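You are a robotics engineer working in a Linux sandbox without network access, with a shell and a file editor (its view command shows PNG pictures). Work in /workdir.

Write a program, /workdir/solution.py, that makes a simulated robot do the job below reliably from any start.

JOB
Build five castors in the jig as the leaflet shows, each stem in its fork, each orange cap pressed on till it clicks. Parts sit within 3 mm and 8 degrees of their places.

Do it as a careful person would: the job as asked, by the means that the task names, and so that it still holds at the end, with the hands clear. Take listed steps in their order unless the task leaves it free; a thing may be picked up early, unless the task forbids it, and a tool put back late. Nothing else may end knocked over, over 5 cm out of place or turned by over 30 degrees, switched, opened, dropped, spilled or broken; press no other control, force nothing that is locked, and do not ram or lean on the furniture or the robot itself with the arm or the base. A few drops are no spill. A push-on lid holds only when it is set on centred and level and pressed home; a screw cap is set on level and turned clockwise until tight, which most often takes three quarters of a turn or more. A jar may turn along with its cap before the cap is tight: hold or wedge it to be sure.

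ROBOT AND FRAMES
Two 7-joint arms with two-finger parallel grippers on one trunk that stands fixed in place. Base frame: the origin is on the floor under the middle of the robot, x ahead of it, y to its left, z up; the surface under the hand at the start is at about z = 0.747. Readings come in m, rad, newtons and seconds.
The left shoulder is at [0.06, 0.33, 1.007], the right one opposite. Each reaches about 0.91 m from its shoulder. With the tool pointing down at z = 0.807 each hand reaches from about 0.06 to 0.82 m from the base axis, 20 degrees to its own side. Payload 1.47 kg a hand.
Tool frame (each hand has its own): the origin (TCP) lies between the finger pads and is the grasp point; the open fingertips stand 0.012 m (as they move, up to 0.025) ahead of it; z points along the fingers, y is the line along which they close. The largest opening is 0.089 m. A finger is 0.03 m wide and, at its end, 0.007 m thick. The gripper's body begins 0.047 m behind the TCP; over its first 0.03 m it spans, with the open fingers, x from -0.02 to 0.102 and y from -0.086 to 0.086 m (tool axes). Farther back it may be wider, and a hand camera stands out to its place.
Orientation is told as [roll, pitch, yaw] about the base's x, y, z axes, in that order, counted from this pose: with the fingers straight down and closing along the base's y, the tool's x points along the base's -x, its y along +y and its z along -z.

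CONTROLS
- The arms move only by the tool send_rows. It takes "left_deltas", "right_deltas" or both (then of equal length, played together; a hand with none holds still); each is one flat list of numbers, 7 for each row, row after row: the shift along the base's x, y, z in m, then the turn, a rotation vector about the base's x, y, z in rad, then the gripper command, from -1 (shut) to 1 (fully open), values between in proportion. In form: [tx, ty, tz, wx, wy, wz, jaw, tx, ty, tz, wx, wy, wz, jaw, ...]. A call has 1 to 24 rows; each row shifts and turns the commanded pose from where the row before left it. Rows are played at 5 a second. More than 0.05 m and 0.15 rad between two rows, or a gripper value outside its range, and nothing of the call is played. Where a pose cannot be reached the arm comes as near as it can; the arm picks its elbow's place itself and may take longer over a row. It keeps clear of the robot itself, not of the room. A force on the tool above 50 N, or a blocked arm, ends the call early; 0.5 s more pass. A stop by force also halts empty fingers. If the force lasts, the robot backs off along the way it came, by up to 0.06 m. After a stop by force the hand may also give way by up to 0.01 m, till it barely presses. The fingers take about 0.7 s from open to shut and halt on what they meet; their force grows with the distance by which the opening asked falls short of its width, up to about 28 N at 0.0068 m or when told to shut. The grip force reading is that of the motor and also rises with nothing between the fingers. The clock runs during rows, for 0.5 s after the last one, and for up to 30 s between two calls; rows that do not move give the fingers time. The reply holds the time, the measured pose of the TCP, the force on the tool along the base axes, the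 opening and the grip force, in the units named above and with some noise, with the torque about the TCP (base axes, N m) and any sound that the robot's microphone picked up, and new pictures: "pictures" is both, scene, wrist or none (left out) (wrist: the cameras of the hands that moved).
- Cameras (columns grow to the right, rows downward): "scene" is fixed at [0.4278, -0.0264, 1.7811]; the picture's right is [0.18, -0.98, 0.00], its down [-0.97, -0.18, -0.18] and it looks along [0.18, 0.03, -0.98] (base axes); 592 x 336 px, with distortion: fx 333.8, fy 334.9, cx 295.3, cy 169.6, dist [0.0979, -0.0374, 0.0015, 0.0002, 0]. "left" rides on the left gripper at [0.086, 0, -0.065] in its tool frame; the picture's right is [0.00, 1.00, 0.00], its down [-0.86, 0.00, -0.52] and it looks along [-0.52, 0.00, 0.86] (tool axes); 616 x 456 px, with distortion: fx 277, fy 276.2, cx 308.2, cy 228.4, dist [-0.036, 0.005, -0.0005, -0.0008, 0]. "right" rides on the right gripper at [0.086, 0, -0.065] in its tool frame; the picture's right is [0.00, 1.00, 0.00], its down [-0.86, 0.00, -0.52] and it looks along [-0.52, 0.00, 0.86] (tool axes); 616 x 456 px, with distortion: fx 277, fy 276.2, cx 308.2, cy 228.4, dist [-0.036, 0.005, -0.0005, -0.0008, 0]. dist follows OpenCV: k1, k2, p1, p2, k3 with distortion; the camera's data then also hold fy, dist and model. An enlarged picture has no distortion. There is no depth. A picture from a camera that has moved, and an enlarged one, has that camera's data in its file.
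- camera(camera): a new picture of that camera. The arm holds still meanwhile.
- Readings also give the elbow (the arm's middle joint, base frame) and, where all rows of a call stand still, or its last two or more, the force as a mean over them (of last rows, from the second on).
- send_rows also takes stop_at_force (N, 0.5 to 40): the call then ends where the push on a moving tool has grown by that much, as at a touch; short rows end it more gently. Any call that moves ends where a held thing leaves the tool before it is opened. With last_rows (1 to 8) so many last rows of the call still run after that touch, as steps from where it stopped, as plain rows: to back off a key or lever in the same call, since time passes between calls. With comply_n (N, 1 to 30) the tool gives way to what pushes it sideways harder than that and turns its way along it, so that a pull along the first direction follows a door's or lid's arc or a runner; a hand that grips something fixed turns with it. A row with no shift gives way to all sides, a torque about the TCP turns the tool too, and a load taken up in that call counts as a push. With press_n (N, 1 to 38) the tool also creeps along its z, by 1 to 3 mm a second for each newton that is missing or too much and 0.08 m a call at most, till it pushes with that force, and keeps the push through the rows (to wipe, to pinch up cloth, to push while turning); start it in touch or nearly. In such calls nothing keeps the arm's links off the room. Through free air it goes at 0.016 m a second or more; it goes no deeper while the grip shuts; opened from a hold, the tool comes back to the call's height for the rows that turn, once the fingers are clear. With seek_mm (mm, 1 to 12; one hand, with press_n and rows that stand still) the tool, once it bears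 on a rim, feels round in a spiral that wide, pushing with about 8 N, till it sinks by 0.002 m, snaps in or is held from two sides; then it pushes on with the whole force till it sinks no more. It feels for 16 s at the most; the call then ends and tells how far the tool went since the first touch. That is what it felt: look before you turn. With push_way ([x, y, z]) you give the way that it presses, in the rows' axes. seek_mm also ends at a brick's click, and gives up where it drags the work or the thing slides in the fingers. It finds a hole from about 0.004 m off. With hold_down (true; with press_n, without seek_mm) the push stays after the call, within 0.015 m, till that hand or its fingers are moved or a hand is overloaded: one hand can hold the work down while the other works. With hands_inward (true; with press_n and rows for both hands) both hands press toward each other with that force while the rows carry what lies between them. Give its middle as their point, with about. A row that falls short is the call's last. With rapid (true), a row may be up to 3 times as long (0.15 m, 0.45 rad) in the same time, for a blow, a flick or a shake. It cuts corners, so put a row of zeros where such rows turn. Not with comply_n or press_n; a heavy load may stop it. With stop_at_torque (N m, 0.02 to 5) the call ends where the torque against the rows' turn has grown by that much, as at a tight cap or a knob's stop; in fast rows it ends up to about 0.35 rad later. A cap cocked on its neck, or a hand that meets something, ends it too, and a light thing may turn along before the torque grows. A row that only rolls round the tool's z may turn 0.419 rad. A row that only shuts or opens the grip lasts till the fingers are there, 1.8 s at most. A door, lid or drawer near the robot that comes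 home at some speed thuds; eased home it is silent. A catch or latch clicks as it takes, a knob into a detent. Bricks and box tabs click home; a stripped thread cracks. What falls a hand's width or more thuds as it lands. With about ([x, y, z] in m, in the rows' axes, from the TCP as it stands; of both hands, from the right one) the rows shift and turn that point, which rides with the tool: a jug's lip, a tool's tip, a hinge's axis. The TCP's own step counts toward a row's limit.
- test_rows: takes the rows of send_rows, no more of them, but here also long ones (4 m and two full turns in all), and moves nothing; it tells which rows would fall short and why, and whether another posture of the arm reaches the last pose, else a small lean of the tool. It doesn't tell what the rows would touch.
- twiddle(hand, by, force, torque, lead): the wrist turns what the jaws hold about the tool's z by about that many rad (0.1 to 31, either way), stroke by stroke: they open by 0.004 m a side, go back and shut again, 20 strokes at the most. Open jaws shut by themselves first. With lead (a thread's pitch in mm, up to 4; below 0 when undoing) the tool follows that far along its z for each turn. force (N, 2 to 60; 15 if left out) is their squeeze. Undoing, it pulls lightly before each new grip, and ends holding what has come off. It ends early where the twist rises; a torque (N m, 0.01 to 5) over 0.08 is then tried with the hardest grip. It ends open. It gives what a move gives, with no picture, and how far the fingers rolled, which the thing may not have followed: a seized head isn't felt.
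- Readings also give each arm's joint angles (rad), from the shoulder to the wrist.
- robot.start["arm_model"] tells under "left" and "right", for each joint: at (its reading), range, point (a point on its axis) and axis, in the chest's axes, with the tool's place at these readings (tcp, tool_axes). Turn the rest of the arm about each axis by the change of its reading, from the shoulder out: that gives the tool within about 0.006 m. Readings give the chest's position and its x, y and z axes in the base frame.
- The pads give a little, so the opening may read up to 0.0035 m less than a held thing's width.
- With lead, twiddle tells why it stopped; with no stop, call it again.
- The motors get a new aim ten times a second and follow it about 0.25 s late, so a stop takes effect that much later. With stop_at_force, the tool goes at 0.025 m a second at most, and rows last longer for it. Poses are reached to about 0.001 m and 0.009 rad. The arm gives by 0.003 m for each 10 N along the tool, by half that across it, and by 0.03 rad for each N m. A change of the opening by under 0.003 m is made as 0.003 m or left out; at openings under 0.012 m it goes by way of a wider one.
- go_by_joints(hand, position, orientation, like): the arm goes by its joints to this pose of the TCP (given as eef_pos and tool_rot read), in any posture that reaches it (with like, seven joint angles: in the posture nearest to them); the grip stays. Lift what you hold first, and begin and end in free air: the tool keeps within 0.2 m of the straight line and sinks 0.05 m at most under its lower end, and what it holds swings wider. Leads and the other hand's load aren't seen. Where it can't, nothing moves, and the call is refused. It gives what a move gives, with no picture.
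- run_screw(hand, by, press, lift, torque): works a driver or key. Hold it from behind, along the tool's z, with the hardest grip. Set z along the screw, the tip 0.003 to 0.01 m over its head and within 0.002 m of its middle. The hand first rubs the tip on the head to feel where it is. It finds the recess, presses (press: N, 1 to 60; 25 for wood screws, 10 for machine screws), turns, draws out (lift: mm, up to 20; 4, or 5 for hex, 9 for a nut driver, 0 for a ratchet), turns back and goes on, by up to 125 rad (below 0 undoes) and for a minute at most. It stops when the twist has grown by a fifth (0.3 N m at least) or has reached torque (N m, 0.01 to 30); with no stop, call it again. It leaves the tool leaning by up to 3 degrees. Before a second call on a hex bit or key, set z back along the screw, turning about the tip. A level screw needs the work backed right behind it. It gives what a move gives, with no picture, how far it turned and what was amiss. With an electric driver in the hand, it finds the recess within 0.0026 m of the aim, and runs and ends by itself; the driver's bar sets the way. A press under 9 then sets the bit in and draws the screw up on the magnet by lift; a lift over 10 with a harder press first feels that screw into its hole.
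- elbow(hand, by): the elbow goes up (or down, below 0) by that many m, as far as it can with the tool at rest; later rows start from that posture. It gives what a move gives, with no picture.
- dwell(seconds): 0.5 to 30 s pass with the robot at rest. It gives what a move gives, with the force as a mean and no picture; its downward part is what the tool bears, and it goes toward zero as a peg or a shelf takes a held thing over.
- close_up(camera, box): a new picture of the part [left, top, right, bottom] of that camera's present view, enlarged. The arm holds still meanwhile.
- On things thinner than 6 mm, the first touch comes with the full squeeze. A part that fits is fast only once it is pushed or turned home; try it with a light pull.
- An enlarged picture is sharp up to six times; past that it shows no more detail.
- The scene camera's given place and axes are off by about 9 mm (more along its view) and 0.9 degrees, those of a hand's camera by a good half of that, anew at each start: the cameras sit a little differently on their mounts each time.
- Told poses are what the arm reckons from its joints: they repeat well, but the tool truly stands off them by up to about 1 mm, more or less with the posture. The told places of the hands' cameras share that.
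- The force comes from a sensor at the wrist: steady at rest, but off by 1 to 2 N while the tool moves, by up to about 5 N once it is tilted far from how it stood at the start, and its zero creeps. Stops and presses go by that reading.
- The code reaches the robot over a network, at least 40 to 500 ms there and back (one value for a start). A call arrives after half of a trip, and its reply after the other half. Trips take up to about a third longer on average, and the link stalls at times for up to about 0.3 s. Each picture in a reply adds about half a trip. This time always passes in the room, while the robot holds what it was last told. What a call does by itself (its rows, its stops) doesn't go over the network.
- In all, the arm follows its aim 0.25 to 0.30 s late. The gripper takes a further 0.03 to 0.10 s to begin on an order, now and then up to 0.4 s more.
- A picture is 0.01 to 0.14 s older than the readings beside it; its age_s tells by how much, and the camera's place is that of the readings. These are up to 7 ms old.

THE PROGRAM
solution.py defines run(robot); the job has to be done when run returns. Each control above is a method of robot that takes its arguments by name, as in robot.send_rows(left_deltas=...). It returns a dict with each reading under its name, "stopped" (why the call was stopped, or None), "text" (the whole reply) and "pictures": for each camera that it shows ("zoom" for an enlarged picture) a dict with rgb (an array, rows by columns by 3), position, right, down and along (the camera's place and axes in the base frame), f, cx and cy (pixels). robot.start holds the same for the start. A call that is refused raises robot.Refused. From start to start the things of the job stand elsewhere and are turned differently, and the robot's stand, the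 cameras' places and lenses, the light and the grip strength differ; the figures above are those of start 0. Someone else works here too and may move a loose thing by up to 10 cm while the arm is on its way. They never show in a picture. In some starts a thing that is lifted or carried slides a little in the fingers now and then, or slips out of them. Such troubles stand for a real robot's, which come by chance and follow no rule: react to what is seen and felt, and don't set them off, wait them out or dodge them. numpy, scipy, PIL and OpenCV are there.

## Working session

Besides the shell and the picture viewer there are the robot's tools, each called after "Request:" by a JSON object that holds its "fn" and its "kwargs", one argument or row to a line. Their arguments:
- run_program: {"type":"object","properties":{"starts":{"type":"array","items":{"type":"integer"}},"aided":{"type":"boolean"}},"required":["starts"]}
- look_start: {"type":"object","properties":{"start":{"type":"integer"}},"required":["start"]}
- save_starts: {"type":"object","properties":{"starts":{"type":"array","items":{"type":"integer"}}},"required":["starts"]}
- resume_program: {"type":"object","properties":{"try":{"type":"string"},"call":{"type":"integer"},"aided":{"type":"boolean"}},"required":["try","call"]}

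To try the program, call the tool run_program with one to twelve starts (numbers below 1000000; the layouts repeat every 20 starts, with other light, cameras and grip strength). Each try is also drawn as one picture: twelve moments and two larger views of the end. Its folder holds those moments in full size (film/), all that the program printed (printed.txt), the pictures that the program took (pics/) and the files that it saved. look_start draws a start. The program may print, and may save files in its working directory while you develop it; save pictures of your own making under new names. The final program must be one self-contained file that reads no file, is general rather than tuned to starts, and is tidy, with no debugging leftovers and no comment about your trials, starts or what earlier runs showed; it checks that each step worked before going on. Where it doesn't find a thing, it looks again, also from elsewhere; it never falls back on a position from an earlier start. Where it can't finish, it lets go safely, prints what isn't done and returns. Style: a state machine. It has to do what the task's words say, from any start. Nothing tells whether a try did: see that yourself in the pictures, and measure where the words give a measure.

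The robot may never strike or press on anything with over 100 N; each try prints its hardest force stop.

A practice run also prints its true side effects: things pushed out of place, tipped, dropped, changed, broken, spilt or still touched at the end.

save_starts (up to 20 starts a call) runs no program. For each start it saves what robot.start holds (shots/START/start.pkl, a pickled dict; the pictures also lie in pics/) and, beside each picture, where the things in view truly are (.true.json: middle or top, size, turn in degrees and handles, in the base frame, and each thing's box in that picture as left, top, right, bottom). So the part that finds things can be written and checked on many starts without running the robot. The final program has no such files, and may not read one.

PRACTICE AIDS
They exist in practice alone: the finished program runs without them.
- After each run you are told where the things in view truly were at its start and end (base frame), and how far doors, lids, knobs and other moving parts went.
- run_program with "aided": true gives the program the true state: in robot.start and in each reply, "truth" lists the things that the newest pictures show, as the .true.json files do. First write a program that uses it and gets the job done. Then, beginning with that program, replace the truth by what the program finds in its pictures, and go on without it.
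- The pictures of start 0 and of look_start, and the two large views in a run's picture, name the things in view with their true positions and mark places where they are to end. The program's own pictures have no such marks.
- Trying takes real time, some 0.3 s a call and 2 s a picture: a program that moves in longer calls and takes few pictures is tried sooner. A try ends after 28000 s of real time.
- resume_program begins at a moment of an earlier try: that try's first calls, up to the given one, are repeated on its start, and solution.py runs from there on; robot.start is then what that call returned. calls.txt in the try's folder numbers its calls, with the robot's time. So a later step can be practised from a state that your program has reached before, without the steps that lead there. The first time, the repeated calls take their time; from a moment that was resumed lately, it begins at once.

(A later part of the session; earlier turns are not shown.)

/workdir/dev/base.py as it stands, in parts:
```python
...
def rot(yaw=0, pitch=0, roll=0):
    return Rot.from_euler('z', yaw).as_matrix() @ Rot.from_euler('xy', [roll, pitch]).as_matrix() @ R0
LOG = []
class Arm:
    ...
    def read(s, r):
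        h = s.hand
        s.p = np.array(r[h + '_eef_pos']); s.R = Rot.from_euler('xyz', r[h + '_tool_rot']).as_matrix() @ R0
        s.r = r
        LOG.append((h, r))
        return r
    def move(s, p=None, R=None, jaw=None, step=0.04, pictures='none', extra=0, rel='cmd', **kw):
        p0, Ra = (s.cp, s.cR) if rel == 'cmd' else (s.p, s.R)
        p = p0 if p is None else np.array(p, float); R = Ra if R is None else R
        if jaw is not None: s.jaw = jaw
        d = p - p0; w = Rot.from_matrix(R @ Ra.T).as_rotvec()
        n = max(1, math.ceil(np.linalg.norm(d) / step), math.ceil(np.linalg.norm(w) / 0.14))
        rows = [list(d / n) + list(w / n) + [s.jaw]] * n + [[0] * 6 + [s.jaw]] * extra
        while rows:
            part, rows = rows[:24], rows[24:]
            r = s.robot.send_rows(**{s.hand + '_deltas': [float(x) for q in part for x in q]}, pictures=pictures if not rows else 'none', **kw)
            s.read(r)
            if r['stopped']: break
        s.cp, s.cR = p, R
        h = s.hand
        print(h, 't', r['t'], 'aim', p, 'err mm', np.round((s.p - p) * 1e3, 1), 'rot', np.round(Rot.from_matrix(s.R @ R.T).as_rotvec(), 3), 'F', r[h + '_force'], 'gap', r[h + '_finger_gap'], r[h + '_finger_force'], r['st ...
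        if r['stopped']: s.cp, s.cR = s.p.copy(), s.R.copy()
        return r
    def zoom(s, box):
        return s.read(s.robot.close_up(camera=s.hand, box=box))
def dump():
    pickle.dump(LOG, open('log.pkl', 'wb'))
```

```bash
cd /workdir; head -c 2500 runs/003_start0/printed.txt; ls runs/003_start0 runs/003_start0/pics; cat runs/003_start0/calls.txt | cut -c1-200
```

```text
/workdir/runs/003_start0 ['.link', 'solution.py', 'printed.txt', 'pics']
left t 1.6 aim [0.42 0.35 1.  ] err mm [-0.5 -0.3  0.2] rot [ 0.002  0.002 -0.003] F [0.2, 0.0, 0.0] gap 0.0888 0.0 None
right t 4.3 aim [ 0.62 -0.03  0.92] err mm [-0.2 -0.8  0.6] rot [0.    0.    0.002] F [-0.1, 0.1, 0.0] gap 0.0888 0.1 None
t: 4.3
left_eef_pos: [0.4196, 0.3494, 1.0005]
left_tool_rot: [0.003, 0.0, -0.003]
left_force: [0.1, 0.1, -0.4]
left_torque: [-0.02, 0.01, 0.0]
left_finger_gap: 0.0888
left_finger_force: 0.1
left_joint angles: [0.525, -0.45, -0.494, 2.323, -0.225, 1.23, -2.995]
left_elbow: [-0.0021, 0.395, 1.2909]
right_eef_pos: [0.6198, -0.0308, 0.9206]
right_tool_rot: [0.0, 0.0, 0.002]
right_force: [-0.1, 0.1, 0.0]
right_torque: [-0.01, -0.01, 0.0]
right_finger_gap: 0.0888
right_finger_force: 0.1
right_joint angles: [-0.155, 0.894, 1.082, 1.281, -0.773, 1.398, -2.264]
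right_elbow: [0.3081, -0.322, 1.1719]
right joints allow a turn about the tool's z of: [5.76, -0.873]
chest position: [0.0002, 0.0002, 1.0071]
chest axes: [[1.0, 0.0, 0.0], [0.0, 1.0, 0.0], [0.0, 0.0, 1.0]]
right t 6.0 aim [ 0.62 -0.03  0.92] err mm [-0.2  0.3  0.5] rot [0.    0.    0.002] F [-0.1, 0.1, 0.2] gap 0.0888 0.0 None
right t 6.8 aim [ 0.62 -0.03  0.92] err mm [-0.5  0.2 -0.2] rot [0.    0.    0.002] F [-0.2, 0.1, 0.1] gap 0.0888 0.1 None
right t 8.4 aim [ 0.62 -0.03  0.92] err mm [-0.5  0.2 -0.2] rot [0.    0.    0.002] F [-0.2, 0.1, 0.1] gap 0.0888 0.0 None
right t 9.5 aim [ 0.62 -0.03  0.86] err mm [-0.4  0.2  0.4] rot [ 0.    -0.001  0.   ] F [-0.3, 0.0, 0.2] gap 0.0888 0.1 None
right t 11.5 aim [0.62 0.03 0.88] err mm [-0.3  1.  -0.3] rot [ 0.002 -0.002 -0.001] F [0.1, 0.2, -0.1] gap 0.0888 0.0 None
right t 12.8 aim [0.58 0.03 0.88] err mm [28.8 -0.3  0. ] rot [ 0.001 -0.    -0.551] F [0.2, -0.1, 0.1] gap 0.0888 0.1 None
right t 16.9 aim [ 0.62 -0.06  0.88] err mm [29.   0.2  0. ] rot [ 0.     0.    -0.556] F [-0.3, 0.1, 0.2] gap 0.0888 0.2 None
right t 18.8 aim [ 0.58 -0.06  0.88] err mm [29.  -0.7 -0.3] rot [-0.003 -0.002 -0.558] F [-0.1, 0.0, -0.4] gap 0.0888 0.1 None
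right t 21.9 aim [ 0.56 -0.03  0.88] err mm [28.5 -0.5 -0.5] rot [ 0.262 -0.    -0.482] F [-0.4, 0.1, -0.4] gap 0.0888 0.1 None
right t 24.2 aim [ 0.62 -0.03  0.9 ] err mm [12.5 -0.2 -4.6] rot [-0.207 -0.229 -0.512] F [-0.1, -0.4, 0.2] gap 0.0888 0.0 None
right t 26.3 aim [ 0.66 -0.23  0.88] err mm [12.7 -0.4 -4.2] rot [ 0.067 -0.229 -0.55 ] F [-0.3, -0.3, 0.0] gap 0.0888 0.2 None
right t 27.8 aim [ 0.55 -0.22  0.83runs/003_start0:
calls.txt
film
film.png
pics
printed.txt
solution.py

runs/003_start0/pics:
000_left.json
000_left.png
000_right.json
000_right.png
000_scene.json
000_scene.png
002_right.json
002_right.png
007_right.json
007_right.png
008_right.json
008_right.png
010_right.json
010_right.png
011_right.json
011_right.png
013_right.json
013_right.png
014_right.json
014_right.png
015_right.json
015_right.png
017_right.json
017_right.png
018_right.json
018_right.png
019_zoom.json
019_zoom.png
1 1.6 s send_rows
2 4.3 s send_rows
3 6.0 s send_rows
4 6.8 s send_rows
5 8.4 s send_rows
6 9.5 s send_rows
7 11.5 s send_rows
8 12.8 s send_rows
9 16.9 s send_rows
10 18.8 s send_rows
11 21.9 s send_rows
12 24.2 s send_rows
13 26.3 s send_rows
14 27.8 s send_rows
15 27.9 s close_up
```

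```bash
cd /workdir; python3 - <<'EOF'
s=open('dev/base.py').read()
s=s.replace("""        h = s.hand
        s.p = np.array""","""        h = s.hand
        if h + '_eef_pos' not in r:
            LOG.append((h, {**s.r, **r})); return r
        s.p = np.array""")
s=s.replace("""        if r['stopped']: s.cp""","""        ex = [l for l in r['text'].split('\\n') if not l.startswith(('left_', 'right_', 'chest', 't:'))]
        print('      ', r[h + '_joint angles'], ex)
        if r['stopped'] or np.linalg.norm(s.p - p) > 0.004: s.cp""")
open('dev/base.py','w').write(s)
EOF
cat > dev/e1.py <<'EOF'
def run(robot):
    L, R = Arm(robot, 'left'), Arm(robot, 'right')
    L.move([0.42, 0.35, 1.0], rot())
    R.move([0.62, -0.03, 0.92], rot(), pictures='wrist')
    R.move([0.62, -0.03, 0.86], rot(), pictures='wrist')
    R.move([0.62, 0.0, 0.88], rot(0.6), pictures='wrist')
    R.move([0.62, -0.06, 0.88], rot(-0.8), pictures='wrist')
    R.move([0.58, -0.06, 0.88], rot(-1.57), pictures='wrist')
    R.move([0.54, -0.06, 0.88], rot(-2.4), pictures='wrist')
    R.move([0.56, -0.03, 0.88], rot(0, -0.5), pictures='wrist')
    R.move([0.62, -0.03, 0.90], rot(0, 0.3), pictures='wrist')
    R.move([0.66, -0.23, 0.88], rot(0), pictures='wrist')
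    R.move([0.55, -0.22, 0.83], rot(0), pictures='wrist')
    R.zoom([208, 30, 408, 180])
    R.move([0.50, -0.22, 0.83], rot(0, -0.5), pictures='wrist')
    R.zoom([208, 80, 408, 230])
    R.move([0.50, -0.22, 0.83], rot(-1.57, -0.3), pictures='wrist')
    R.zoom([208, 100, 408, 250])
    R.move([0.50, -0.22, 0.83], rot(-2.4, -0.3), pictures='wrist')
    R.zoom([208, 100, 408, 250])
    R.move([0.45, -0.35, 0.95], rot(0))
    L.move([0.62, 0.0, 0.92], rot(-0.4), pictures='wrist')
    L.move([0.62, -0.06, 0.88], rot(-1.0), pictures='wrist')
    L.move([0.55, -0.06, 0.88], rot(-1.7), pictures='wrist')
    L.move([0.55, -0.03, 0.88], rot(-2.4), pictures='wrist')
    L.move([0.66, 0.2, 0.90], rot(-0.2), pictures='wrist')
    L.move([0.54, 0.2, 0.85], rot(-0.2), pictures='wrist')
    L.zoom([170, 60, 440, 260])
    L.move([0.49, 0.2, 0.85], rot(-0.2, -0.5), pictures='wrist')
    L.zoom([170, 90, 440, 290])
    L.move([0.66, 0.2, 0.90], rot(0.5))
    dump()
EOF
cat dev/base.py dev/e1.py > solution.py
```

```text
(no output)
```

Request:
{"fn": "run_program", "kwargs": {
  "starts": [0]
}}

```text
start 0: the program ran to its end; ended at 52 s after 29 calls; force stops 0; side effects: none; picture: runs/004_start0/film.png
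truly, at the start (base frame, m): axle wheel middle [0.5, 0.17, 0.777], turned -88.0 degrees; castor body middle [0.496, -0.218, 0.767], turned -180.0 degrees; plain wheel middle [0.501, 0.245, 0.756], turned -96.0 degrees; axle wheel middle [0.58, 0.159, 0.777], turned -102.0 degrees; castor body middle [0.576, -0.218, 0.767], turned -180.0 degrees; plain wheel middle [0.575, 0.243, 0.756], turned -90.0 degrees; axle wheel middle [0.66, 0.175, 0.777], turned -88.0 degrees; castor body middle [0.656, -0.218, 0.767], turned -180.0 degrees; plain wheel middle [0.654, 0.246, 0.756], turned -93.0 degrees; axle wheel middle [0.735, 0.163, 0.777], turned -90.0 degrees; castor body middle [0.736, -0.218, 0.767], turned -180.0 degrees; plain wheel middle [0.727, 0.248, 0.756], turned -84.0 degrees; axle wheel middle [0.815, 0.163, 0.777], turned -90.0 degrees; castor body middle [0.816, -0.218, 0.767], turned -180.0 degrees; plain wheel middle [0.802, 0.243, 0.756], turned -91.0 degrees; axle cap middle [0.515, -0.302, 0.753], turned -94.0 degrees
truly, at the end (base frame, m): axle wheel middle [0.5, 0.17, 0.777], turned -88.0 degrees; castor body middle [0.496, -0.218, 0.767], turned -180.0 degrees; plain wheel middle [0.501, 0.245, 0.756], turned -96.0 degrees; axle wheel middle [0.565, 0.185, 0.777], turned -100.0 degrees; castor body middle [0.576, -0.218, 0.767], turned -180.0 degrees; plain wheel middle [0.575, 0.243, 0.756], turned -90.0 degrees; axle wheel middle [0.66, 0.175, 0.777], turned -88.0 degrees; castor body middle [0.656, -0.218, 0.767], turned -180.0 degrees; plain wheel middle [0.654, 0.246, 0.756], turned -93.0 degrees; axle wheel middle [0.735, 0.163, 0.777], turned -90.0 degrees; castor body middle [0.736, -0.218, 0.767], turned -180.0 degrees; plain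 wheel middle [0.727, 0.248, 0.756], turned -84.0 degrees; axle wheel middle [0.815, 0.163, 0.777], turned -90.0 degrees; castor body middle [0.816, -0.218, 0.767], turned -180.0 degrees; plain wheel middle [0.802, 0.243, 0.756], turned -91.0 degrees; axle cap middle [0.515, -0.302, 0.753], turned -94.0 degrees
ight joints allow a turn about the tool's z of: [6.283, 0.0]"]
left t 38.5 aim [0.62 0.   0.92] err mm [ 0.1 -0.1  0.3] rot [-0.001  0.003  0.004] F [0.4, 0.7, 0.4] gap 0.0888 0.0 None
       [0.639, 0.686, -0.168, 1.21, 0.113, 1.255, -3.063] ["left joints allow a turn about the tool's z of: [0.0, -6.283]"]
left t 40.4 aim [ 0.62 -0.06  0.88] err mm [0.8 6.1 2.8] rot [0.002 0.001 0.043] F [0.2, 0.5, -0.2] gap 0.0888 0.1 None
       [0.059, 1.382, 1.637, 0.956, -1.454, 1.735, -3.065] ['left hand out of reach, approached as far as the arm can: row 5 (row 5: joint 7 at its end (1 is at the shoulder); short by 0.006 m and 0.052 rad)', "left joints allow a turn about the tool's z of: [0.0, -6.109]"]
left t 41.3 aim [ 0.55 -0.06  0.88] err mm [69.3  4.8  2.9] rot [0.    0.    0.743] F [0.1, 0.4, -0.3] gap 0.0888 0.1 None
       [0.063, 1.435, 1.737, 0.965, -1.552, 1.784, -3.056] ['left hand out of reach, approached as far as the arm can: row 1 (row 1: joint 7 at its end (1 is at the shoulder); short by 0.011 m and 0.122 rad)', "left joints allow a turn about the tool's z of: [0.0, -6.109]"]
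left t 42.2 aim [ 0.55 -0.03  0.88] err mm [ 69.4 -24.9   2.9] rot [0.    0.    1.443] F [0.0, 0.2, -0.3] gap 0.0888 0.1 None
       [0.063, 1.433, 1.737, 0.963, -1.55, 1.785, -3.056] ['left hand out of reach, approached as far as the arm can: row 1 (row 1: joint 7 at its end (1 is at the shoulder); short by 0.007 m and 0.14 rad)', "left joints allow a turn about the tool's z of: [0.0, -6.109]"]
left t 45.1 aim [0.66 0.2  0.9 ] err mm [-0.3 -2.3 -0.9] rot [ 0.005  0.001 -0.004] F [0.0, 0.2, -0.2] gap 0.0888 0.1 None
       [-0.578, 1.461, 1.82, 1.391, -1.508, 1.838, -2.51] ["left joints allow a turn about the tool's z of: [0.524, -5.585]"]
left t 47.4 aim [0.54 0.2  0.85] err mm [ 0.3 -0.3 -0.6] rot [ 0.004  0.    -0.006] F [0.0, 0.1, -0.3] gap 0.0888 0.1 None
       [-0.888, 1.593, 1.812, 1.976, -1.496, 1.805, -2.255] ["left joints allow a turn about the tool's z of: [0.698, -5.236]"]
left t 49.0 aim [0.49 0.2  0.85] err mm [ 0.6 -0.2  0.1] rot [ 0.003 -0.002 -0.001] F [0.2, 0.3, 0.2] gap 0.0888 0.0 None
       [-1.288, 1.714, 1.733, 2.59, -1.95, 1.538, -2.086] ["left joints allow a turn about the tool's z of: [1.047, -5.236]"]
left t 52.2 aim [0.66 0.2  0.9 ] err mm [ 0.1  0.5 -1.3] rot [ 0.003 -0.001  0.001] F [0.3, 0.2, -0.1] gap 0.0888 0.1 None
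       [-0.574, 1.501, 1.864, 1.395, -1.555, 1.874, -1.808] ["left joints allow a turn about the tool's z of: [1.222, -4.887]"]
```

```bash
cd /workdir; cut -c1-260 runs/004_start0/printed.txt | head -34; ls runs/004_start0/pics | grep png | tr '\n' ' '
```

```text
left t 1.6 aim [0.42 0.35 1.  ] err mm [ 0.   0.2 -0.2] rot [ 0.002  0.002 -0.003] F [0.2, 0.2, -0.1] gap 0.0888 0.0 None
       [0.525, -0.449, -0.497, 2.323, -0.223, 1.229, -2.998] ["left joints allow a turn about the tool's z of: [0.873, -6.283]"]
right t 3.5 aim [ 0.62 -0.03  0.92] err mm [-0.2 -0.9 -0.3] rot [-0.003  0.002 -0.002] F [0.2, -0.1, -0.1] gap 0.0888 0.0 None
       [-0.15, 0.895, 1.079, 1.278, -0.773, 1.401, -2.262] ["right joints allow a turn about the tool's z of: [5.76, -0.873]"]
right t 4.6 aim [ 0.62 -0.03  0.86] err mm [-0.1 -0.3  0.2] rot [ 0.    -0.002  0.   ] F [0.1, 0.1, 0.2] gap 0.0888 0.1 None
       [-0.175, 0.97, 1.063, 1.363, -0.85, 1.292, -2.22] ["right joints allow a turn about the tool's z of: [5.76, -0.873]"]
right t 6.3 aim [0.62 0.   0.88] err mm [-0.1 -0.4  0. ] rot [0.002 0.001 0.004] F [-0.1, -0.1, -0.1] gap 0.0888 0.1 None
       [-0.094, 1.019, 1.117, 1.236, -0.892, 1.389, -2.798] ["right joints allow a turn about the tool's z of: [6.283, -0.349]"]
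right t 9.0 aim [ 0.62 -0.06  0.88] err mm [-0.3  0.6 -0.2] rot [-0.001 -0.001 -0.001] F [0.0, 0.2, -0.2] gap 0.0888 0.0 None
       [-0.216, 0.848, 0.993, 1.431, -0.726, 1.253, -1.496] ["right joints allow a turn about the tool's z of: [4.887, -1.745]"]
right t 10.9 aim [ 0.58 -0.06  0.88] err mm [-0.7  0.6 -0.2] rot [0.    0.    0.001] F [-0.4, 0.4, 0.1] gap 0.0888 0.1 None
       [-0.229, 0.665, 0.906, 1.644, -0.572, 1.119, -0.74] ["right joints allow a turn about the tool's z of: [4.189, -2.618]"]
right t 12.8 aim [ 0.54 -0.06  0.88] err mm [-0.3  0.5  0.2] rot [-0.001  0.001  0.002] F [0.0, 0.0, -0.1] gap 0.0888 0.0 None
       [-0.195, 0.49, 0.82, 1.82, -0.419, 1.014, 0.051] ["right joints allow a turn about the tool's z of: [3.142, -3.491]"]
right t 17.1 aim [ 0.56 -0.03  0.88] err mm [-0.7  0.6 -0.4] rot [-0.004  0.001  0.005] F [-0.1, -0.1, -0.4] gap 0.0888 0.1 None
       [-0.326, 0.489, 1.012, 2.042, -1.185, 0.717, -1.703] ["right joints allow a turn about the tool's z of: [4.887, -1.396]"]
right t 19.0 aim [ 0.62 -0.03  0.9 ] err mm [-1.   0.6  0. ] rot [0.005 0.005 0.002] F [0.5, -0.8, 0.4] gap 0.0888 0.1 None
       [0.187, 1.162, 0.913, 0.59, -0.623, 1.829, -2.477] ["right joints allow a turn about the tool's z of: [5.76, -0.524]"]
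right t 21.7 aim [ 0.66 -0.23  0.88] err mm [-0.8  1.2  0.3] rot [-0.006  0.002  0.003] F [0.2, -0.1, -0.2] gap 0.0888 0.1 None
       [-0.559, 0.827, 1.037, 1.506, -0.74, 1.239, -2.559] ["right joints allow a turn about the tool's z of: [6.109, -0.524]"]
right t 23.2 aim [ 0.55 -0.22  0.83] err mm [-1.4  0.5  0.2] rot [-0.002 -0.002  0.001] F [-0.1, -0.2, 0.1] gap 0.0888 0.0 None
       [-0.84, 0.649, 1.173, 2.051, -0.754, 0.956, -2.403] ["right joints allow a turn about the tool's z of: [5.934, -0.873]"]
right t 24.9 aim [ 0.5  -0.22  0.83] err mm [-1.   0.7  0.6] rot [-0.001 -0.003  0.003] F [-0.7, -0.5, -0.4] gap 0.0888 0.0 None
       [-0.977, 0.138, 1.108, 2.541, -1.381, 0.173, -1.716] ["right joints allow a turn about the tool's z of: [4.712, -1.396]"]
right t 28.9 aim [ 0.5  -0.22  0.83] err mm [-1.   0.7  0.1] rot [-0.002 -0.004  0.002] F [-0.4, -0.6, 0.3] gap 0.0888 0.1 None
       [-0.567, 0.389, 0.984, 2.155, -0.723, 1.026, -0.707] ["right joints allow a turn about the tool's z of: [3.84, -2.618]"]
right t 31.0 aim [ 0.5  -0.22  0.83] err mm [-1.   1.   0.1] rot [-0.003  0.003  0.   ] F [-0.2, -0.6, 0.1] gap 0.0888 0.0 None
       [-0.457, 0.476, 0.845, 1.981, -0.496, 1.187, -0.091] ["right joints allow a turn about the tool's z of: [3.316, -3.316]"]
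right t 35.6 aim [ 0.45 -0.35  0.95] err mm [-0.9  0.6  0.4] rot [-0.002  0.002 -0.002] F [-0.1, 0.1, 0.2] gap 0.0888 0.0 None
       [0.518, -0.288, -0.529, 2.346, -0.168, 1.052, -3.051] ["right joints allow a turn about the tool's z of: [6.283, 0.0]"]
left t 38.5 aim [0.62 0.   0.92] err mm [ 0.1 -0.1  0.3] rot [-0.001  0.003  0.004] F [0.4, 0.7, 0.4] gap 0.0888 0.0 None
       [0.639, 0.686, -0.168, 1.21, 0.113, 1.255, -3.063] ["left joints allow a turn about the tool's z of: [0.0, -6.283]"]
left t 40.4 aim [ 0.62 -0.06  0.88] err mm [0.8 6.1 2.8] rot [0.002 0.001 0.043] F [0.2, 0.5, -0.2] gap 0.0888 0.1 None
       [0.059, 1.382, 1.637, 0.956, -1.454, 1.735, -3.065] ['left hand out of reach, approached as far as the arm can: row 5 (row 5: joint 7 at its end (1 is at the shoulder); short by 0.006 m and 0.052 rad)', "left joints allow a turn about the tool's z of: [
000_left.png 000_right.png 000_scene.png 002_right.png 003_right.png 004_right.png 006_right.png 007_right.png 008_right.png 010_right.png 011_right.png 013_right.png 014_right.png 015_zoom.png 016_right.png 018_zoom.png 019_right.png 020_zoom.png 021_right.png 023_zoom.png 025_left.png 027_left.png 028_left.png 029_left.png 030_left.png 032_left.png 033_zoom.png 034_left.png 035_zoom.png 
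```

```bash
cd /workdir; cat > dev/mont.py <<'EOF'
import sys
from PIL import Image
def mont(files, out, cols=2, scale=1.0):
    ims=[Image.open(f).convert('RGB') if isinstance(f,str) else Image.fromarray(f) for f in files]
    w=max(i.size[0] for i in ims); h=max(i.size[1] for i in ims)
    W=Image.new('RGB',(w*cols,h*((len(ims)+cols-1)//cols)))
    for k,i in enumerate(ims): W.paste(i,((k%cols)*w,(k//cols)*h))
    if scale!=1: W=W.resize((int(W.size[0]*scale),int(W.size[1]*scale)),Image.LANCZOS)
    W.save(out)
if __name__=='__main__':
    mont(sys.argv[4:],sys.argv[1],int(sys.argv[2]),float(sys.argv[3]))
EOF
P=runs/004_start0/pics; python3 dev/mont.py pics/a.png 2 1 $P/015_zoom.png $P/018_zoom.png $P/020_zoom.png $P/023_zoom.png; python3 dev/mont.py pics/b.png 2 1 $P/003_right.png $P/007_right.png $P/033_zoom.png $P/035_zoom.png
```

```text
(no output)
```

View /workdir/pics/a.png

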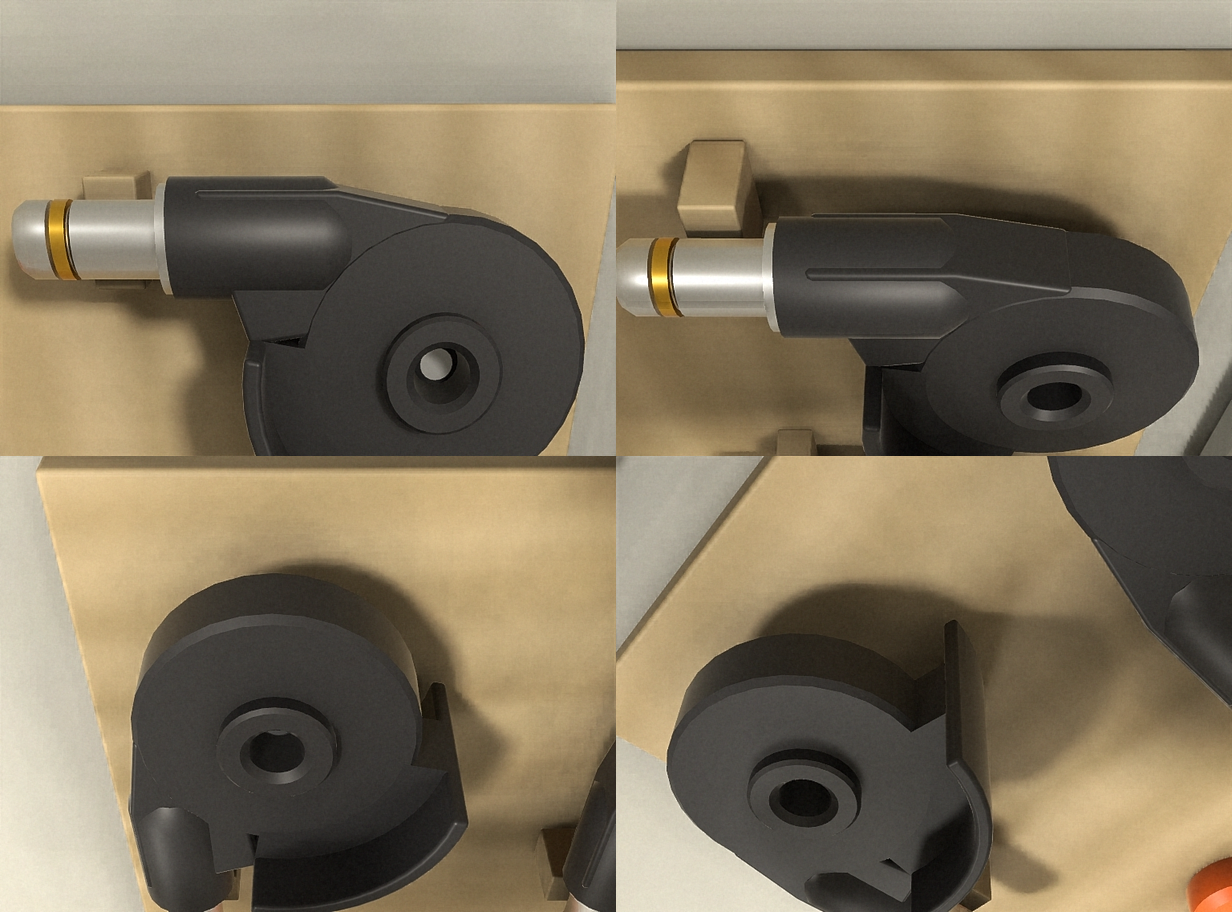

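View /workdir/pics/b.png

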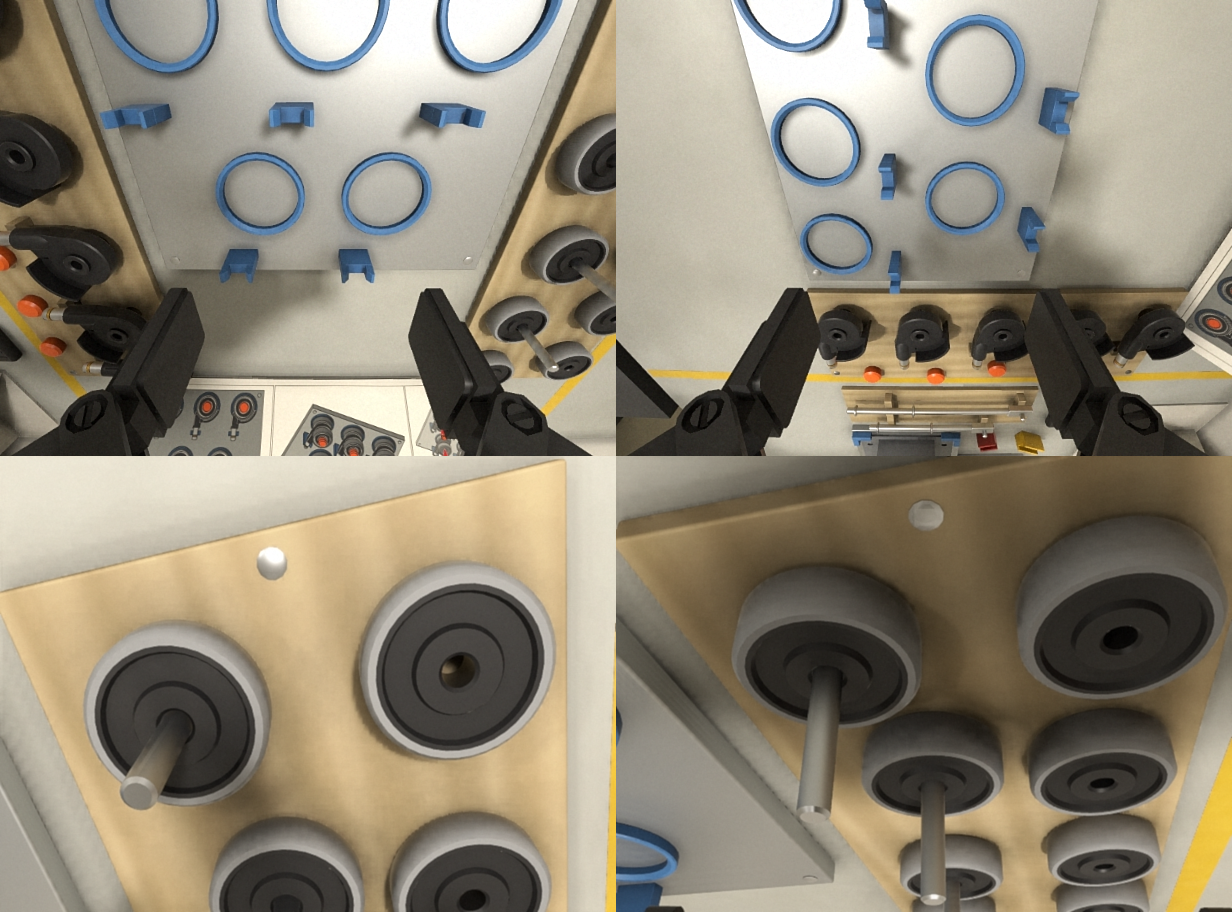

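```bash
cd /workdir; cat > dev/cam.py <<'EOF'
import numpy as np, cv2, pickle
from scipy.spatial.transform import Rotation as Rot
from scipy.optimize import least_squares
from scipy import ndimage
np.set_printoptions(precision=4, suppress=True, linewidth=200)
class View:
    def __init__(s, pic, mount=np.zeros(6)):
        s.pic = pic; s.rgb = np.asarray(pic['rgb'])
        A = np.array([pic['right'], pic['down'], pic['along']], float).T
        u, _, vt = np.linalg.svd(A); s.A0 = u @ vt
        s.p0 = np.array(pic['position'], float)
        s.fx = pic['f']; s.fy = pic.get('fy', pic['f']); s.cx, s.cy = pic['cx'], pic['cy']
        s.dist = np.array(pic.get('dist', np.zeros(5)), float)
        s.set(mount)
    def set(s, m):
        s.p = s.p0 + s.A0 @ m[:3]; s.A = s.A0 @ Rot.from_rotvec(m[3:6]).as_matrix(); return s
    def proj(s, P):
        q = (np.asarray(P) - s.p) @ s.A
        z = np.maximum(q[..., 2], 1e-3)
        x, y = q[..., 0] / z, q[..., 1] / z
        k1, k2, p1, p2, k3 = s.dist
        r2 = np.minimum(x * x + y * y, 4); g = 1 + r2 * (k1 + r2 * (k2 + r2 * k3))
        return np.stack([s.fx * (x * g + 2 * p1 * x * y + p2 * (r2 + 2 * x * x)) + s.cx, s.fy * (y * g + p1 * (r2 + 2 * y * y) + 2 * p2 * x * y) + s.cy], -1)
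    def ray(s, uv):
        K = np.array([[s.fx, 0, s.cx], [0, s.fy, s.cy], [0, 0, 1]])
        uv = np.asarray(uv, float)
        n = cv2.undistortPoints(uv.reshape(-1, 1, 2), K, s.dist).reshape(uv.shape)
        return np.concatenate([n, np.ones(n.shape[:-1] + (1,))], -1) @ s.A.T
    def at(s, uv, z):
        d = s.ray(uv); return s.p + d * ((z - s.p[2]) / d[..., 2])[..., None]
    def top(s, x0, x1, y0, y1, z, res):
        X, Y = np.meshgrid(np.arange(x0, x1, res), np.arange(y0, y1, res), indexing='ij')
        uv = s.proj(np.stack([X, Y, np.full_like(X, z)], -1)).astype(np.float32)
        return cv2.remap(s.rgb, uv[..., 0], uv[..., 1], cv2.INTER_LINEAR)
def load(run):
    out = []
    for h, r in pickle.load(open(f'runs/{run}/log.pkl', 'rb')):
        for c, p in (r.get('pictures') or {}).items():
            if r['t'] > 0: out.append((h, c, p, r))
    return out
def tri(views, uvs):
    M = np.zeros((3, 3)); b = np.zeros(3)
    for v, uv in zip(views, uvs):
        d = v.ray(uv); d /= np.linalg.norm(d); N = np.eye(3) - np.outer(d, d); M += N; b += N @ v.p
    P = np.linalg.solve(M, b)
    return P, [np.round(v.proj(P) - uv, 1) for v, uv in zip(views, uvs)]
EOF
cat > dev/m1.py <<'EOF'
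import sys; sys.path.insert(0,'dev')
from cam import *
from mont import mont
D=load('004_start0')
R0=np.diag([-1.,1,-1])
for k,(h,c,p,r) in enumerate(D):
    R=Rot.from_euler('xyz',r[h+'_tool_rot']).as_matrix()@R0
    print(k,h,c,R.T@(p['position']-r[h+'_eef_pos']),R.T@p['along'],p['f'],p['cx'],p['cy'],p['age_s'])
def blue(rgb):
    f=rgb.astype(np.float32)+4
    return (f[...,2]-f[...,0])/(f[...,2]+f[...,0])
ims=[]
for k in (0,2,4,6):
    v=View(D[k][2]); t=v.top(0.44,0.76,-0.16,0.16,0.76,0.001); ims.append(t)
    b=blue(t); lab,n=ndimage.label(ndimage.binary_fill_holes(b>0.2))
    print(k,[(np.round(np.array(ndimage.center_of_mass(lab==i))+[440,-160],1),int((lab==i).sum())) for i in range(1,n+1) if (lab==i).sum()>1500])
mont(ims,'pics/a.png',4)
EOF
python3 dev/m1.py
```

```text
0 right right [ 0.0852  0.0005 -0.0636] [-0.5177 -0.0003  0.8555] 277.0 308.2 228.4 0.041
1 right right [ 0.0854  0.0005 -0.0639] [-0.5164 -0.0004  0.8563] 277.0 308.2 228.4 0.036
2 right right [ 0.0851  0.0006 -0.0634] [-0.5171 -0.001   0.8559] 277.0 308.2 228.4 0.044
3 right right [ 0.0855  0.0005 -0.0637] [-0.5175 -0.001   0.8556] 277.0 308.2 228.4 0.024
4 right right [ 0.0851  0.0004 -0.0634] [-0.5179  0.0011  0.8555] 277.0 308.2 228.4 0.033
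5 right right [ 0.0851  0.0004 -0.0636] [-0.5168  0.0008  0.856 ] 277.0 308.2 228.4 0.042
6 right right [ 0.0855  0.0009 -0.0637] [-0.517  -0.0006  0.856 ] 277.0 308.2 228.4 0.029
7 right right [ 0.0853  0.0006 -0.0638] [-0.5168 -0.0005  0.8561] 277.0 308.2 228.4 0.032
8 right right [ 0.0852  0.0004 -0.0633] [-0.5178  0.0004  0.8555] 277.0 308.2 228.4 0.035
9 right right [ 0.0851  0.0007 -0.0638] [-0.5173  0.0007  0.8557] 277.0 308.2 228.4 0.019
10 right zoom [ 0.0848  0.0009 -0.0641] [-0.5166  0.0018  0.8562] 815.2 307.9 598.5 0.036
11 right right [ 0.0854  0.0009 -0.0638] [-0.5165 -0.0001  0.8562] 277.0 308.2 228.4 0.02
12 right zoom [ 0.0854  0.0009 -0.0634] [-0.5145 -0.      0.8575] 826.7 308.1 450.6 0.048
13 right right [ 0.0853  0.0006 -0.0637] [-0.5171  0.0001  0.856 ] 277.0 308.2 228.4 0.033
14 right zoom [ 0.0853  0.0005 -0.0637] [-0.5171  0.0001  0.856 ] 829.5 308.1 390.2 0.027
15 right right [ 0.0852  0.0006 -0.0637] [-0.5168  0.0011  0.8561] 277.0 308.2 228.4 0.036
16 right zoom [ 0.0851  0.0007 -0.0637] [-0.5169  0.002   0.856 ] 829.5 308.1 390.2 0.04
17 left left [ 0.0861  0.0005 -0.0635] [-0.5174  0.0005  0.8558] 277.0 308.2 228.4 0.037
18 left left [ 0.0866  0.0005 -0.0639] [-0.5175  0.0005  0.8557] 277.0 308.2 228.4 0.033
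19 left left [ 0.0865  0.0003 -0.0638] [-0.5175 -0.0005  0.8556] 277.0 308.2 228.4 0.037
20 left left [ 0.0864  0.0002 -0.0639] [-0.5169  0.0003  0.856 ] 277.0 308.2 228.4 0.031
21 left left [ 0.0864  0.0008 -0.0637] [-0.5179 -0.0006  0.8555] 277.0 308.2 228.4 0.035
22 left left [ 0.0862  0.0007 -0.0641] [-0.5156 -0.0005  0.8568] 277.0 308.2 228.4 0.046
23 left zoom [ 0.0862  0.0007 -0.064 ] [-0.5156 -0.0004  0.8568] 617.4 314.7 384.1 0.04
24 left left [ 0.0862  0.0006 -0.0638] [-0.5165 -0.001   0.8563] 277.0 308.2 228.4 0.037
25 left zoom [ 0.0863  0.0005 -0.0638] [-0.5159 -0.0017  0.8567] 619.7 314.7 315.6 0.032
0 [(array([610.7, -61.2]), 2598), (array([610.5,  20.9]), 2620)]
2 [(array([610.2, -60.4]), 2571), (array([609.9,  21. ]), 2584)]
4 [(array([508.4, -21.1]), 2567), (array([ 509.1, -101.7]), 2610), (array([609.1, -61.3]), 2611), (array([609.1,  20.1]), 2579)]
6 [(array([598.5, -56.5]), 3177), (array([606.3,  20.2]), 2684)]
```

View /workdir/pics/a.png

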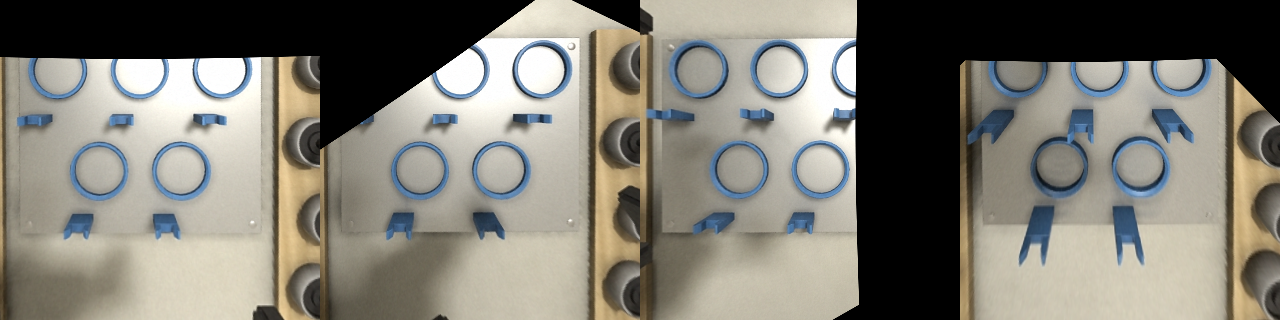

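```bash
cd /workdir; cat >> dev/cam.py <<'EOF'
def blue(rgb):
    f = rgb.astype(np.float32) + 4
    return (f[..., 2] - f[..., 0]) / (f[..., 2] + f[..., 0])
def sample(img, uv):
    return ndimage.map_coordinates(img, [uv[..., 1], uv[..., 0]], order=1, mode='constant', cval=np.nan)
def edges(img, uv, n, w, sign, thr, sig=0.8):
    t = np.arange(-w - 3, w + 3.01, 0.5)
    prof = sample(img, uv[:, None] + t[None, :, None] * n[:, None])
    ok = np.isfinite(prof).all(1); prof = np.nan_to_num(prof)
    g = sign * ndimage.gaussian_filter1d(prof, sig * 2, axis=1, order=1, mode='nearest') * 2
    k = np.argmax(g[:, 5:-5], 1) + 5; i = np.arange(len(k))
    a, b, c = g[i, k - 1], g[i, k], g[i, k + 1]
    ok &= (b > thr) & (b >= a) & (b >= c)
    d = t[k] + 0.25 * (a - c) / np.minimum(a - 2 * b + c, -1e-9)
    return uv + d[:, None] * n, ok, b
def circ(c, r, z, th):
    return np.stack([c[0] + r * np.cos(th), c[1] + r * np.sin(th), z + 0 * th], -1)
def outline(v, c, prof, th, side):
    """index of the profile circle on the silhouette, with image normals"""
    P = np.array([v.proj(circ(c, r, z, th)) for r, z in prof])
    T = v.proj(circ(c, *prof[0], th + 0.01)) - P[0]; n = np.stack([T[:, 1], -T[:, 0]], -1); n /= np.linalg.norm(n, axis=1)[:, None]
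    out = v.proj(circ(c, prof[0][0] * 1.1, prof[0][1], th)) - P[0]
    n *= np.sign((n * out).sum(1))[:, None]
    k = np.argmax(side * (P * n).sum(-1), 0)
    return k, P[k, np.arange(len(th))], n
EOF
cat > dev/m2.py <<'EOF'
import sys; sys.path.insert(0,'dev')
from cam import *
from mont import mont
D=load('004_start0')
def cal(idx):
  V=[View(D[k][2]) for k in idx]; B=[blue(v.rgb) for v in V]
  x=np.r_[np.zeros(6),[.51,-.1,.51,-.02,.51,.06,.61,-.06,.61,.02],.026,.029,.755,.760,.026]
  th=np.arange(60)*2*np.pi/60
  def profs(x): return {1:[(x[17],x[18]),(x[17],x[19])],-1:[(x[16],x[18]),(x[20],x[19])]}
  for it,w in enumerate((6,5,4,3,2,2)):
    obs=[]
    for v,b in zip(V,B):
      v.set(x[:6])
      for j in range(5):
        for side in (1,-1):
          k,uv,n=outline(v,x[6+2*j:8+2*j],profs(x)[side],th,side)
          e,ok,_=edges(b,uv,n,w,-side,0.04)
          if ok.sum()>10: obs.append((v,j,side,k[ok],th[ok],e[ok],n[ok]))
    def res(x):
      for v in V: v.set(x[:6])
      o=[]
      for v,j,side,k,t,e,n in obs:
        pr=np.array(profs(x)[side])[k]
        o.append(((v.proj(circ(x[6+2*j:8+2*j],pr[:,0],pr[:,1],t))-e)*n).sum(1))
      return np.concatenate(o)
    free=np.arange(21) if it>2 else np.arange(16)
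    def f(y):
      z=x.copy(); z[free]=y; return res(z)
    s=least_squares(f,x[free],loss='cauchy',f_scale=0.5 if it>1 else 1.5,x_scale=0.001); x[free]=s.x
    r=res(x)
  print(len(r),np.median(abs(r)),'mount',x[:3]*1e3,np.degrees(x[3:6]));print(x[6:16]*1e3,x[16:]*1e3)
  for v in V:
    rr=np.concatenate([((v.proj(circ(x[6+2*j:8+2*j],*np.array(profs(x)[side])[k].T,t))-e)*n).sum(1) for u,j,side,k,t,e,n in obs if u is v]); print('  ',len(rr),np.median(abs(rr)).round(2),end='')
  print()
  return x
np.save('dev/xr.npy',cal(range(8)))
cal(range(6))
np.save('dev/xl.npy',cal([17,18,21]))
EOF
time python3 dev/m2.py
```

```text
3896 0.20599110753805644 mount [ 1.2021 -1.7217 -6.3905] [-0.4328 -0.332   0.0079]
[ 504.693  -105.7303  504.6479  -20.0285  504.4982   65.7039  610.5206  -62.8254  610.4515   22.9077] [ 25.6207  30.0692 752.5543 756.9346  26.1619]
   464 0.41   427 0.26   439 0.16   436 0.21   532 0.16   553 0.18   445 0.26   600 0.16
2851 0.22210115868627633 mount [ 1.305  -7.2179  3.623 ] [-0.3492 -0.361   0.0118]
[ 505.0245 -105.4056  504.9953  -20.0322  504.8498   65.3504  610.3938  -62.6702  610.361    22.6872] [ 25.4944  29.9672 742.0689 746.2093  26.0054]
   464 0.34   427 0.24   439 0.16   436 0.24   532 0.2   553 0.2
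1276 0.15288186068197038 mount [   4.3929 -572.1096  936.5385] [ 0.5611 -0.1071 -0.7134]
[ 507.17   -105.7526  506.0788  -18.1711  505.0782   69.3724  614.7053  -60.4831  613.5594   27.0979] [  26.1566   30.5844 -358.3348 -353.9371   26.922 ]
   543 0.14   479 0.13   254 0.26
real	0m11.160s
user	0m20.423s
sys	0m0.132s
```

```bash
cd /workdir; cat > dev/m3.py <<'EOF'
import sys; sys.path.insert(0,'dev')
from cam import *
from mont import mont
D=load('004_start0'); x=np.load('dev/xr.npy')
V={k:View(D[k][2],x[:6]) for k in range(17)}
def T(name,d):
    P,e=tri([V[k] for k in d],[np.array(u,float) for u in d.values()]); print(name,P*1e3,e); return P
c=T('bore',{10:(447,374),12:(441,397),14:(277,296),16:(187,341)})
T('hoodtip',{14:(466,368),16:(346,306)})
T('hoodtip bottom',{14:(441,228),16:(336,166)})
T('hood end',{10:(255,362),12:(256,428),14:(255,452)})
T('web corner',{14:(447,314),16:(330,259)})
def grid(v,z,c,R=0.07,res=0.0002):
    t=v.top(c[0]-R*0.6,c[0]+R*0.6,c[1]-R,c[1]+R*0.6,z,res)
    t=(255*(t/255.)**0.6).astype(np.uint8).copy()
    for a in np.arange(-0.07,0.071,0.01):
        i=int(round((a+R*0.6)/res)); j=int(round((a+R)/res)); col=(255,0,0) if abs(a)<1e-6 else (0,160,255)
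        cv2.line(t,(0,i),(t.shape[1],i),col,1); cv2.line(t,(j,0),(j,t.shape[0]),col,1)
    return t
mont([grid(V[10],0.767,c),grid(V[14],0.773,c),grid(V[16],0.773,c),grid(V[10],0.773,c)],'pics/a.png',2)
EOF
python3 dev/m3.py
```

```text
bore [ 495.1747 -197.4992  775.5248] [array([-3.5,  2.3]), array([-1.1,  1.7]), array([-2. , -1.6]), array([-3.2, -1.1])]
hoodtip [ 523.8073 -205.1655  784.0506] [array([-0.9,  2.7]), array([-0.9, -2.9])]
hoodtip bottom [ 523.4437 -204.5149  750.9675] [array([-0.7,  1.7]), array([-0.6, -1.9])]
hood end [ 490.9157 -225.6423  783.7079] [array([-1.1,  1.3]), array([0.2, 0.8]), array([-1.3, -1.2])]
web corner [ 521.9787 -204.0763  773.399 ] [array([-0.8,  2.3]), array([-0.8, -2.5])]
```

View /workdir/pics/a.png

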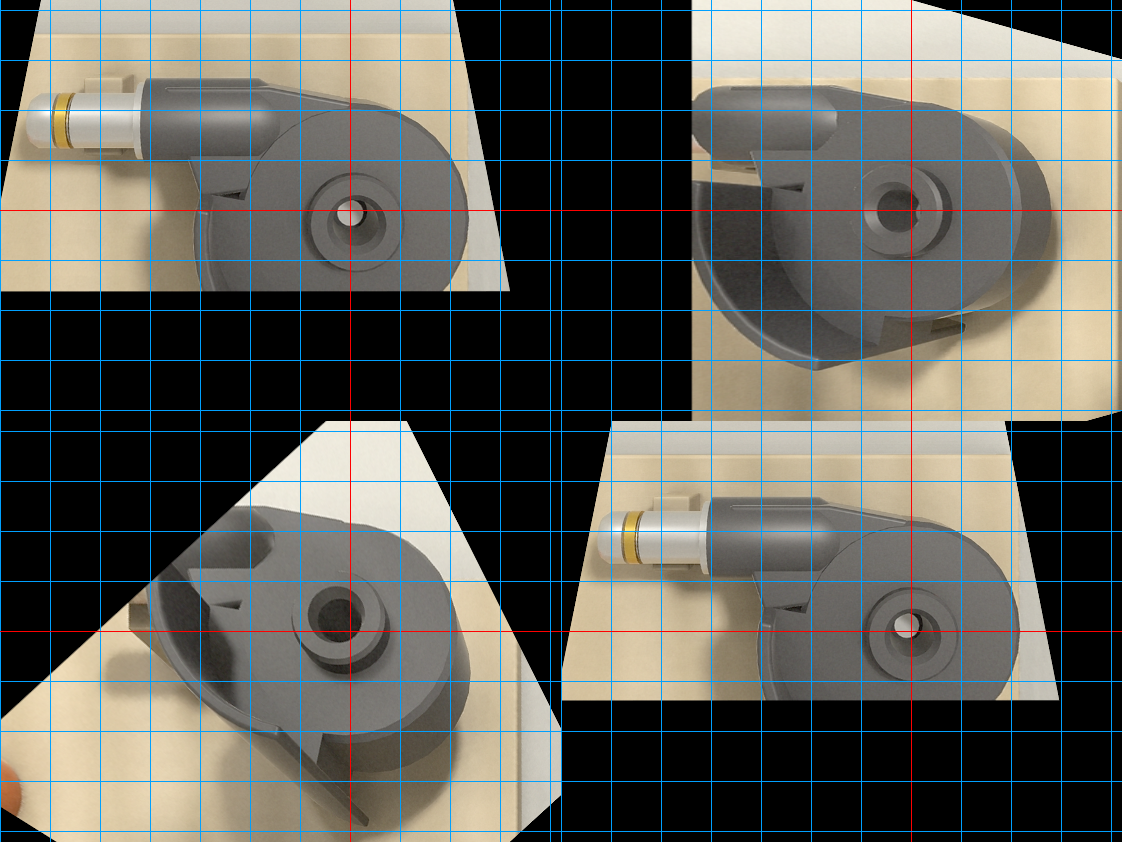

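```bash
cd /workdir; P=runs/004_start0/pics; python3 dev/mont.py pics/a.png 2 1 $P/002_right.png $P/010_right.png $P/013_right.png $P/030_left.png
```

```text
(no output)
```

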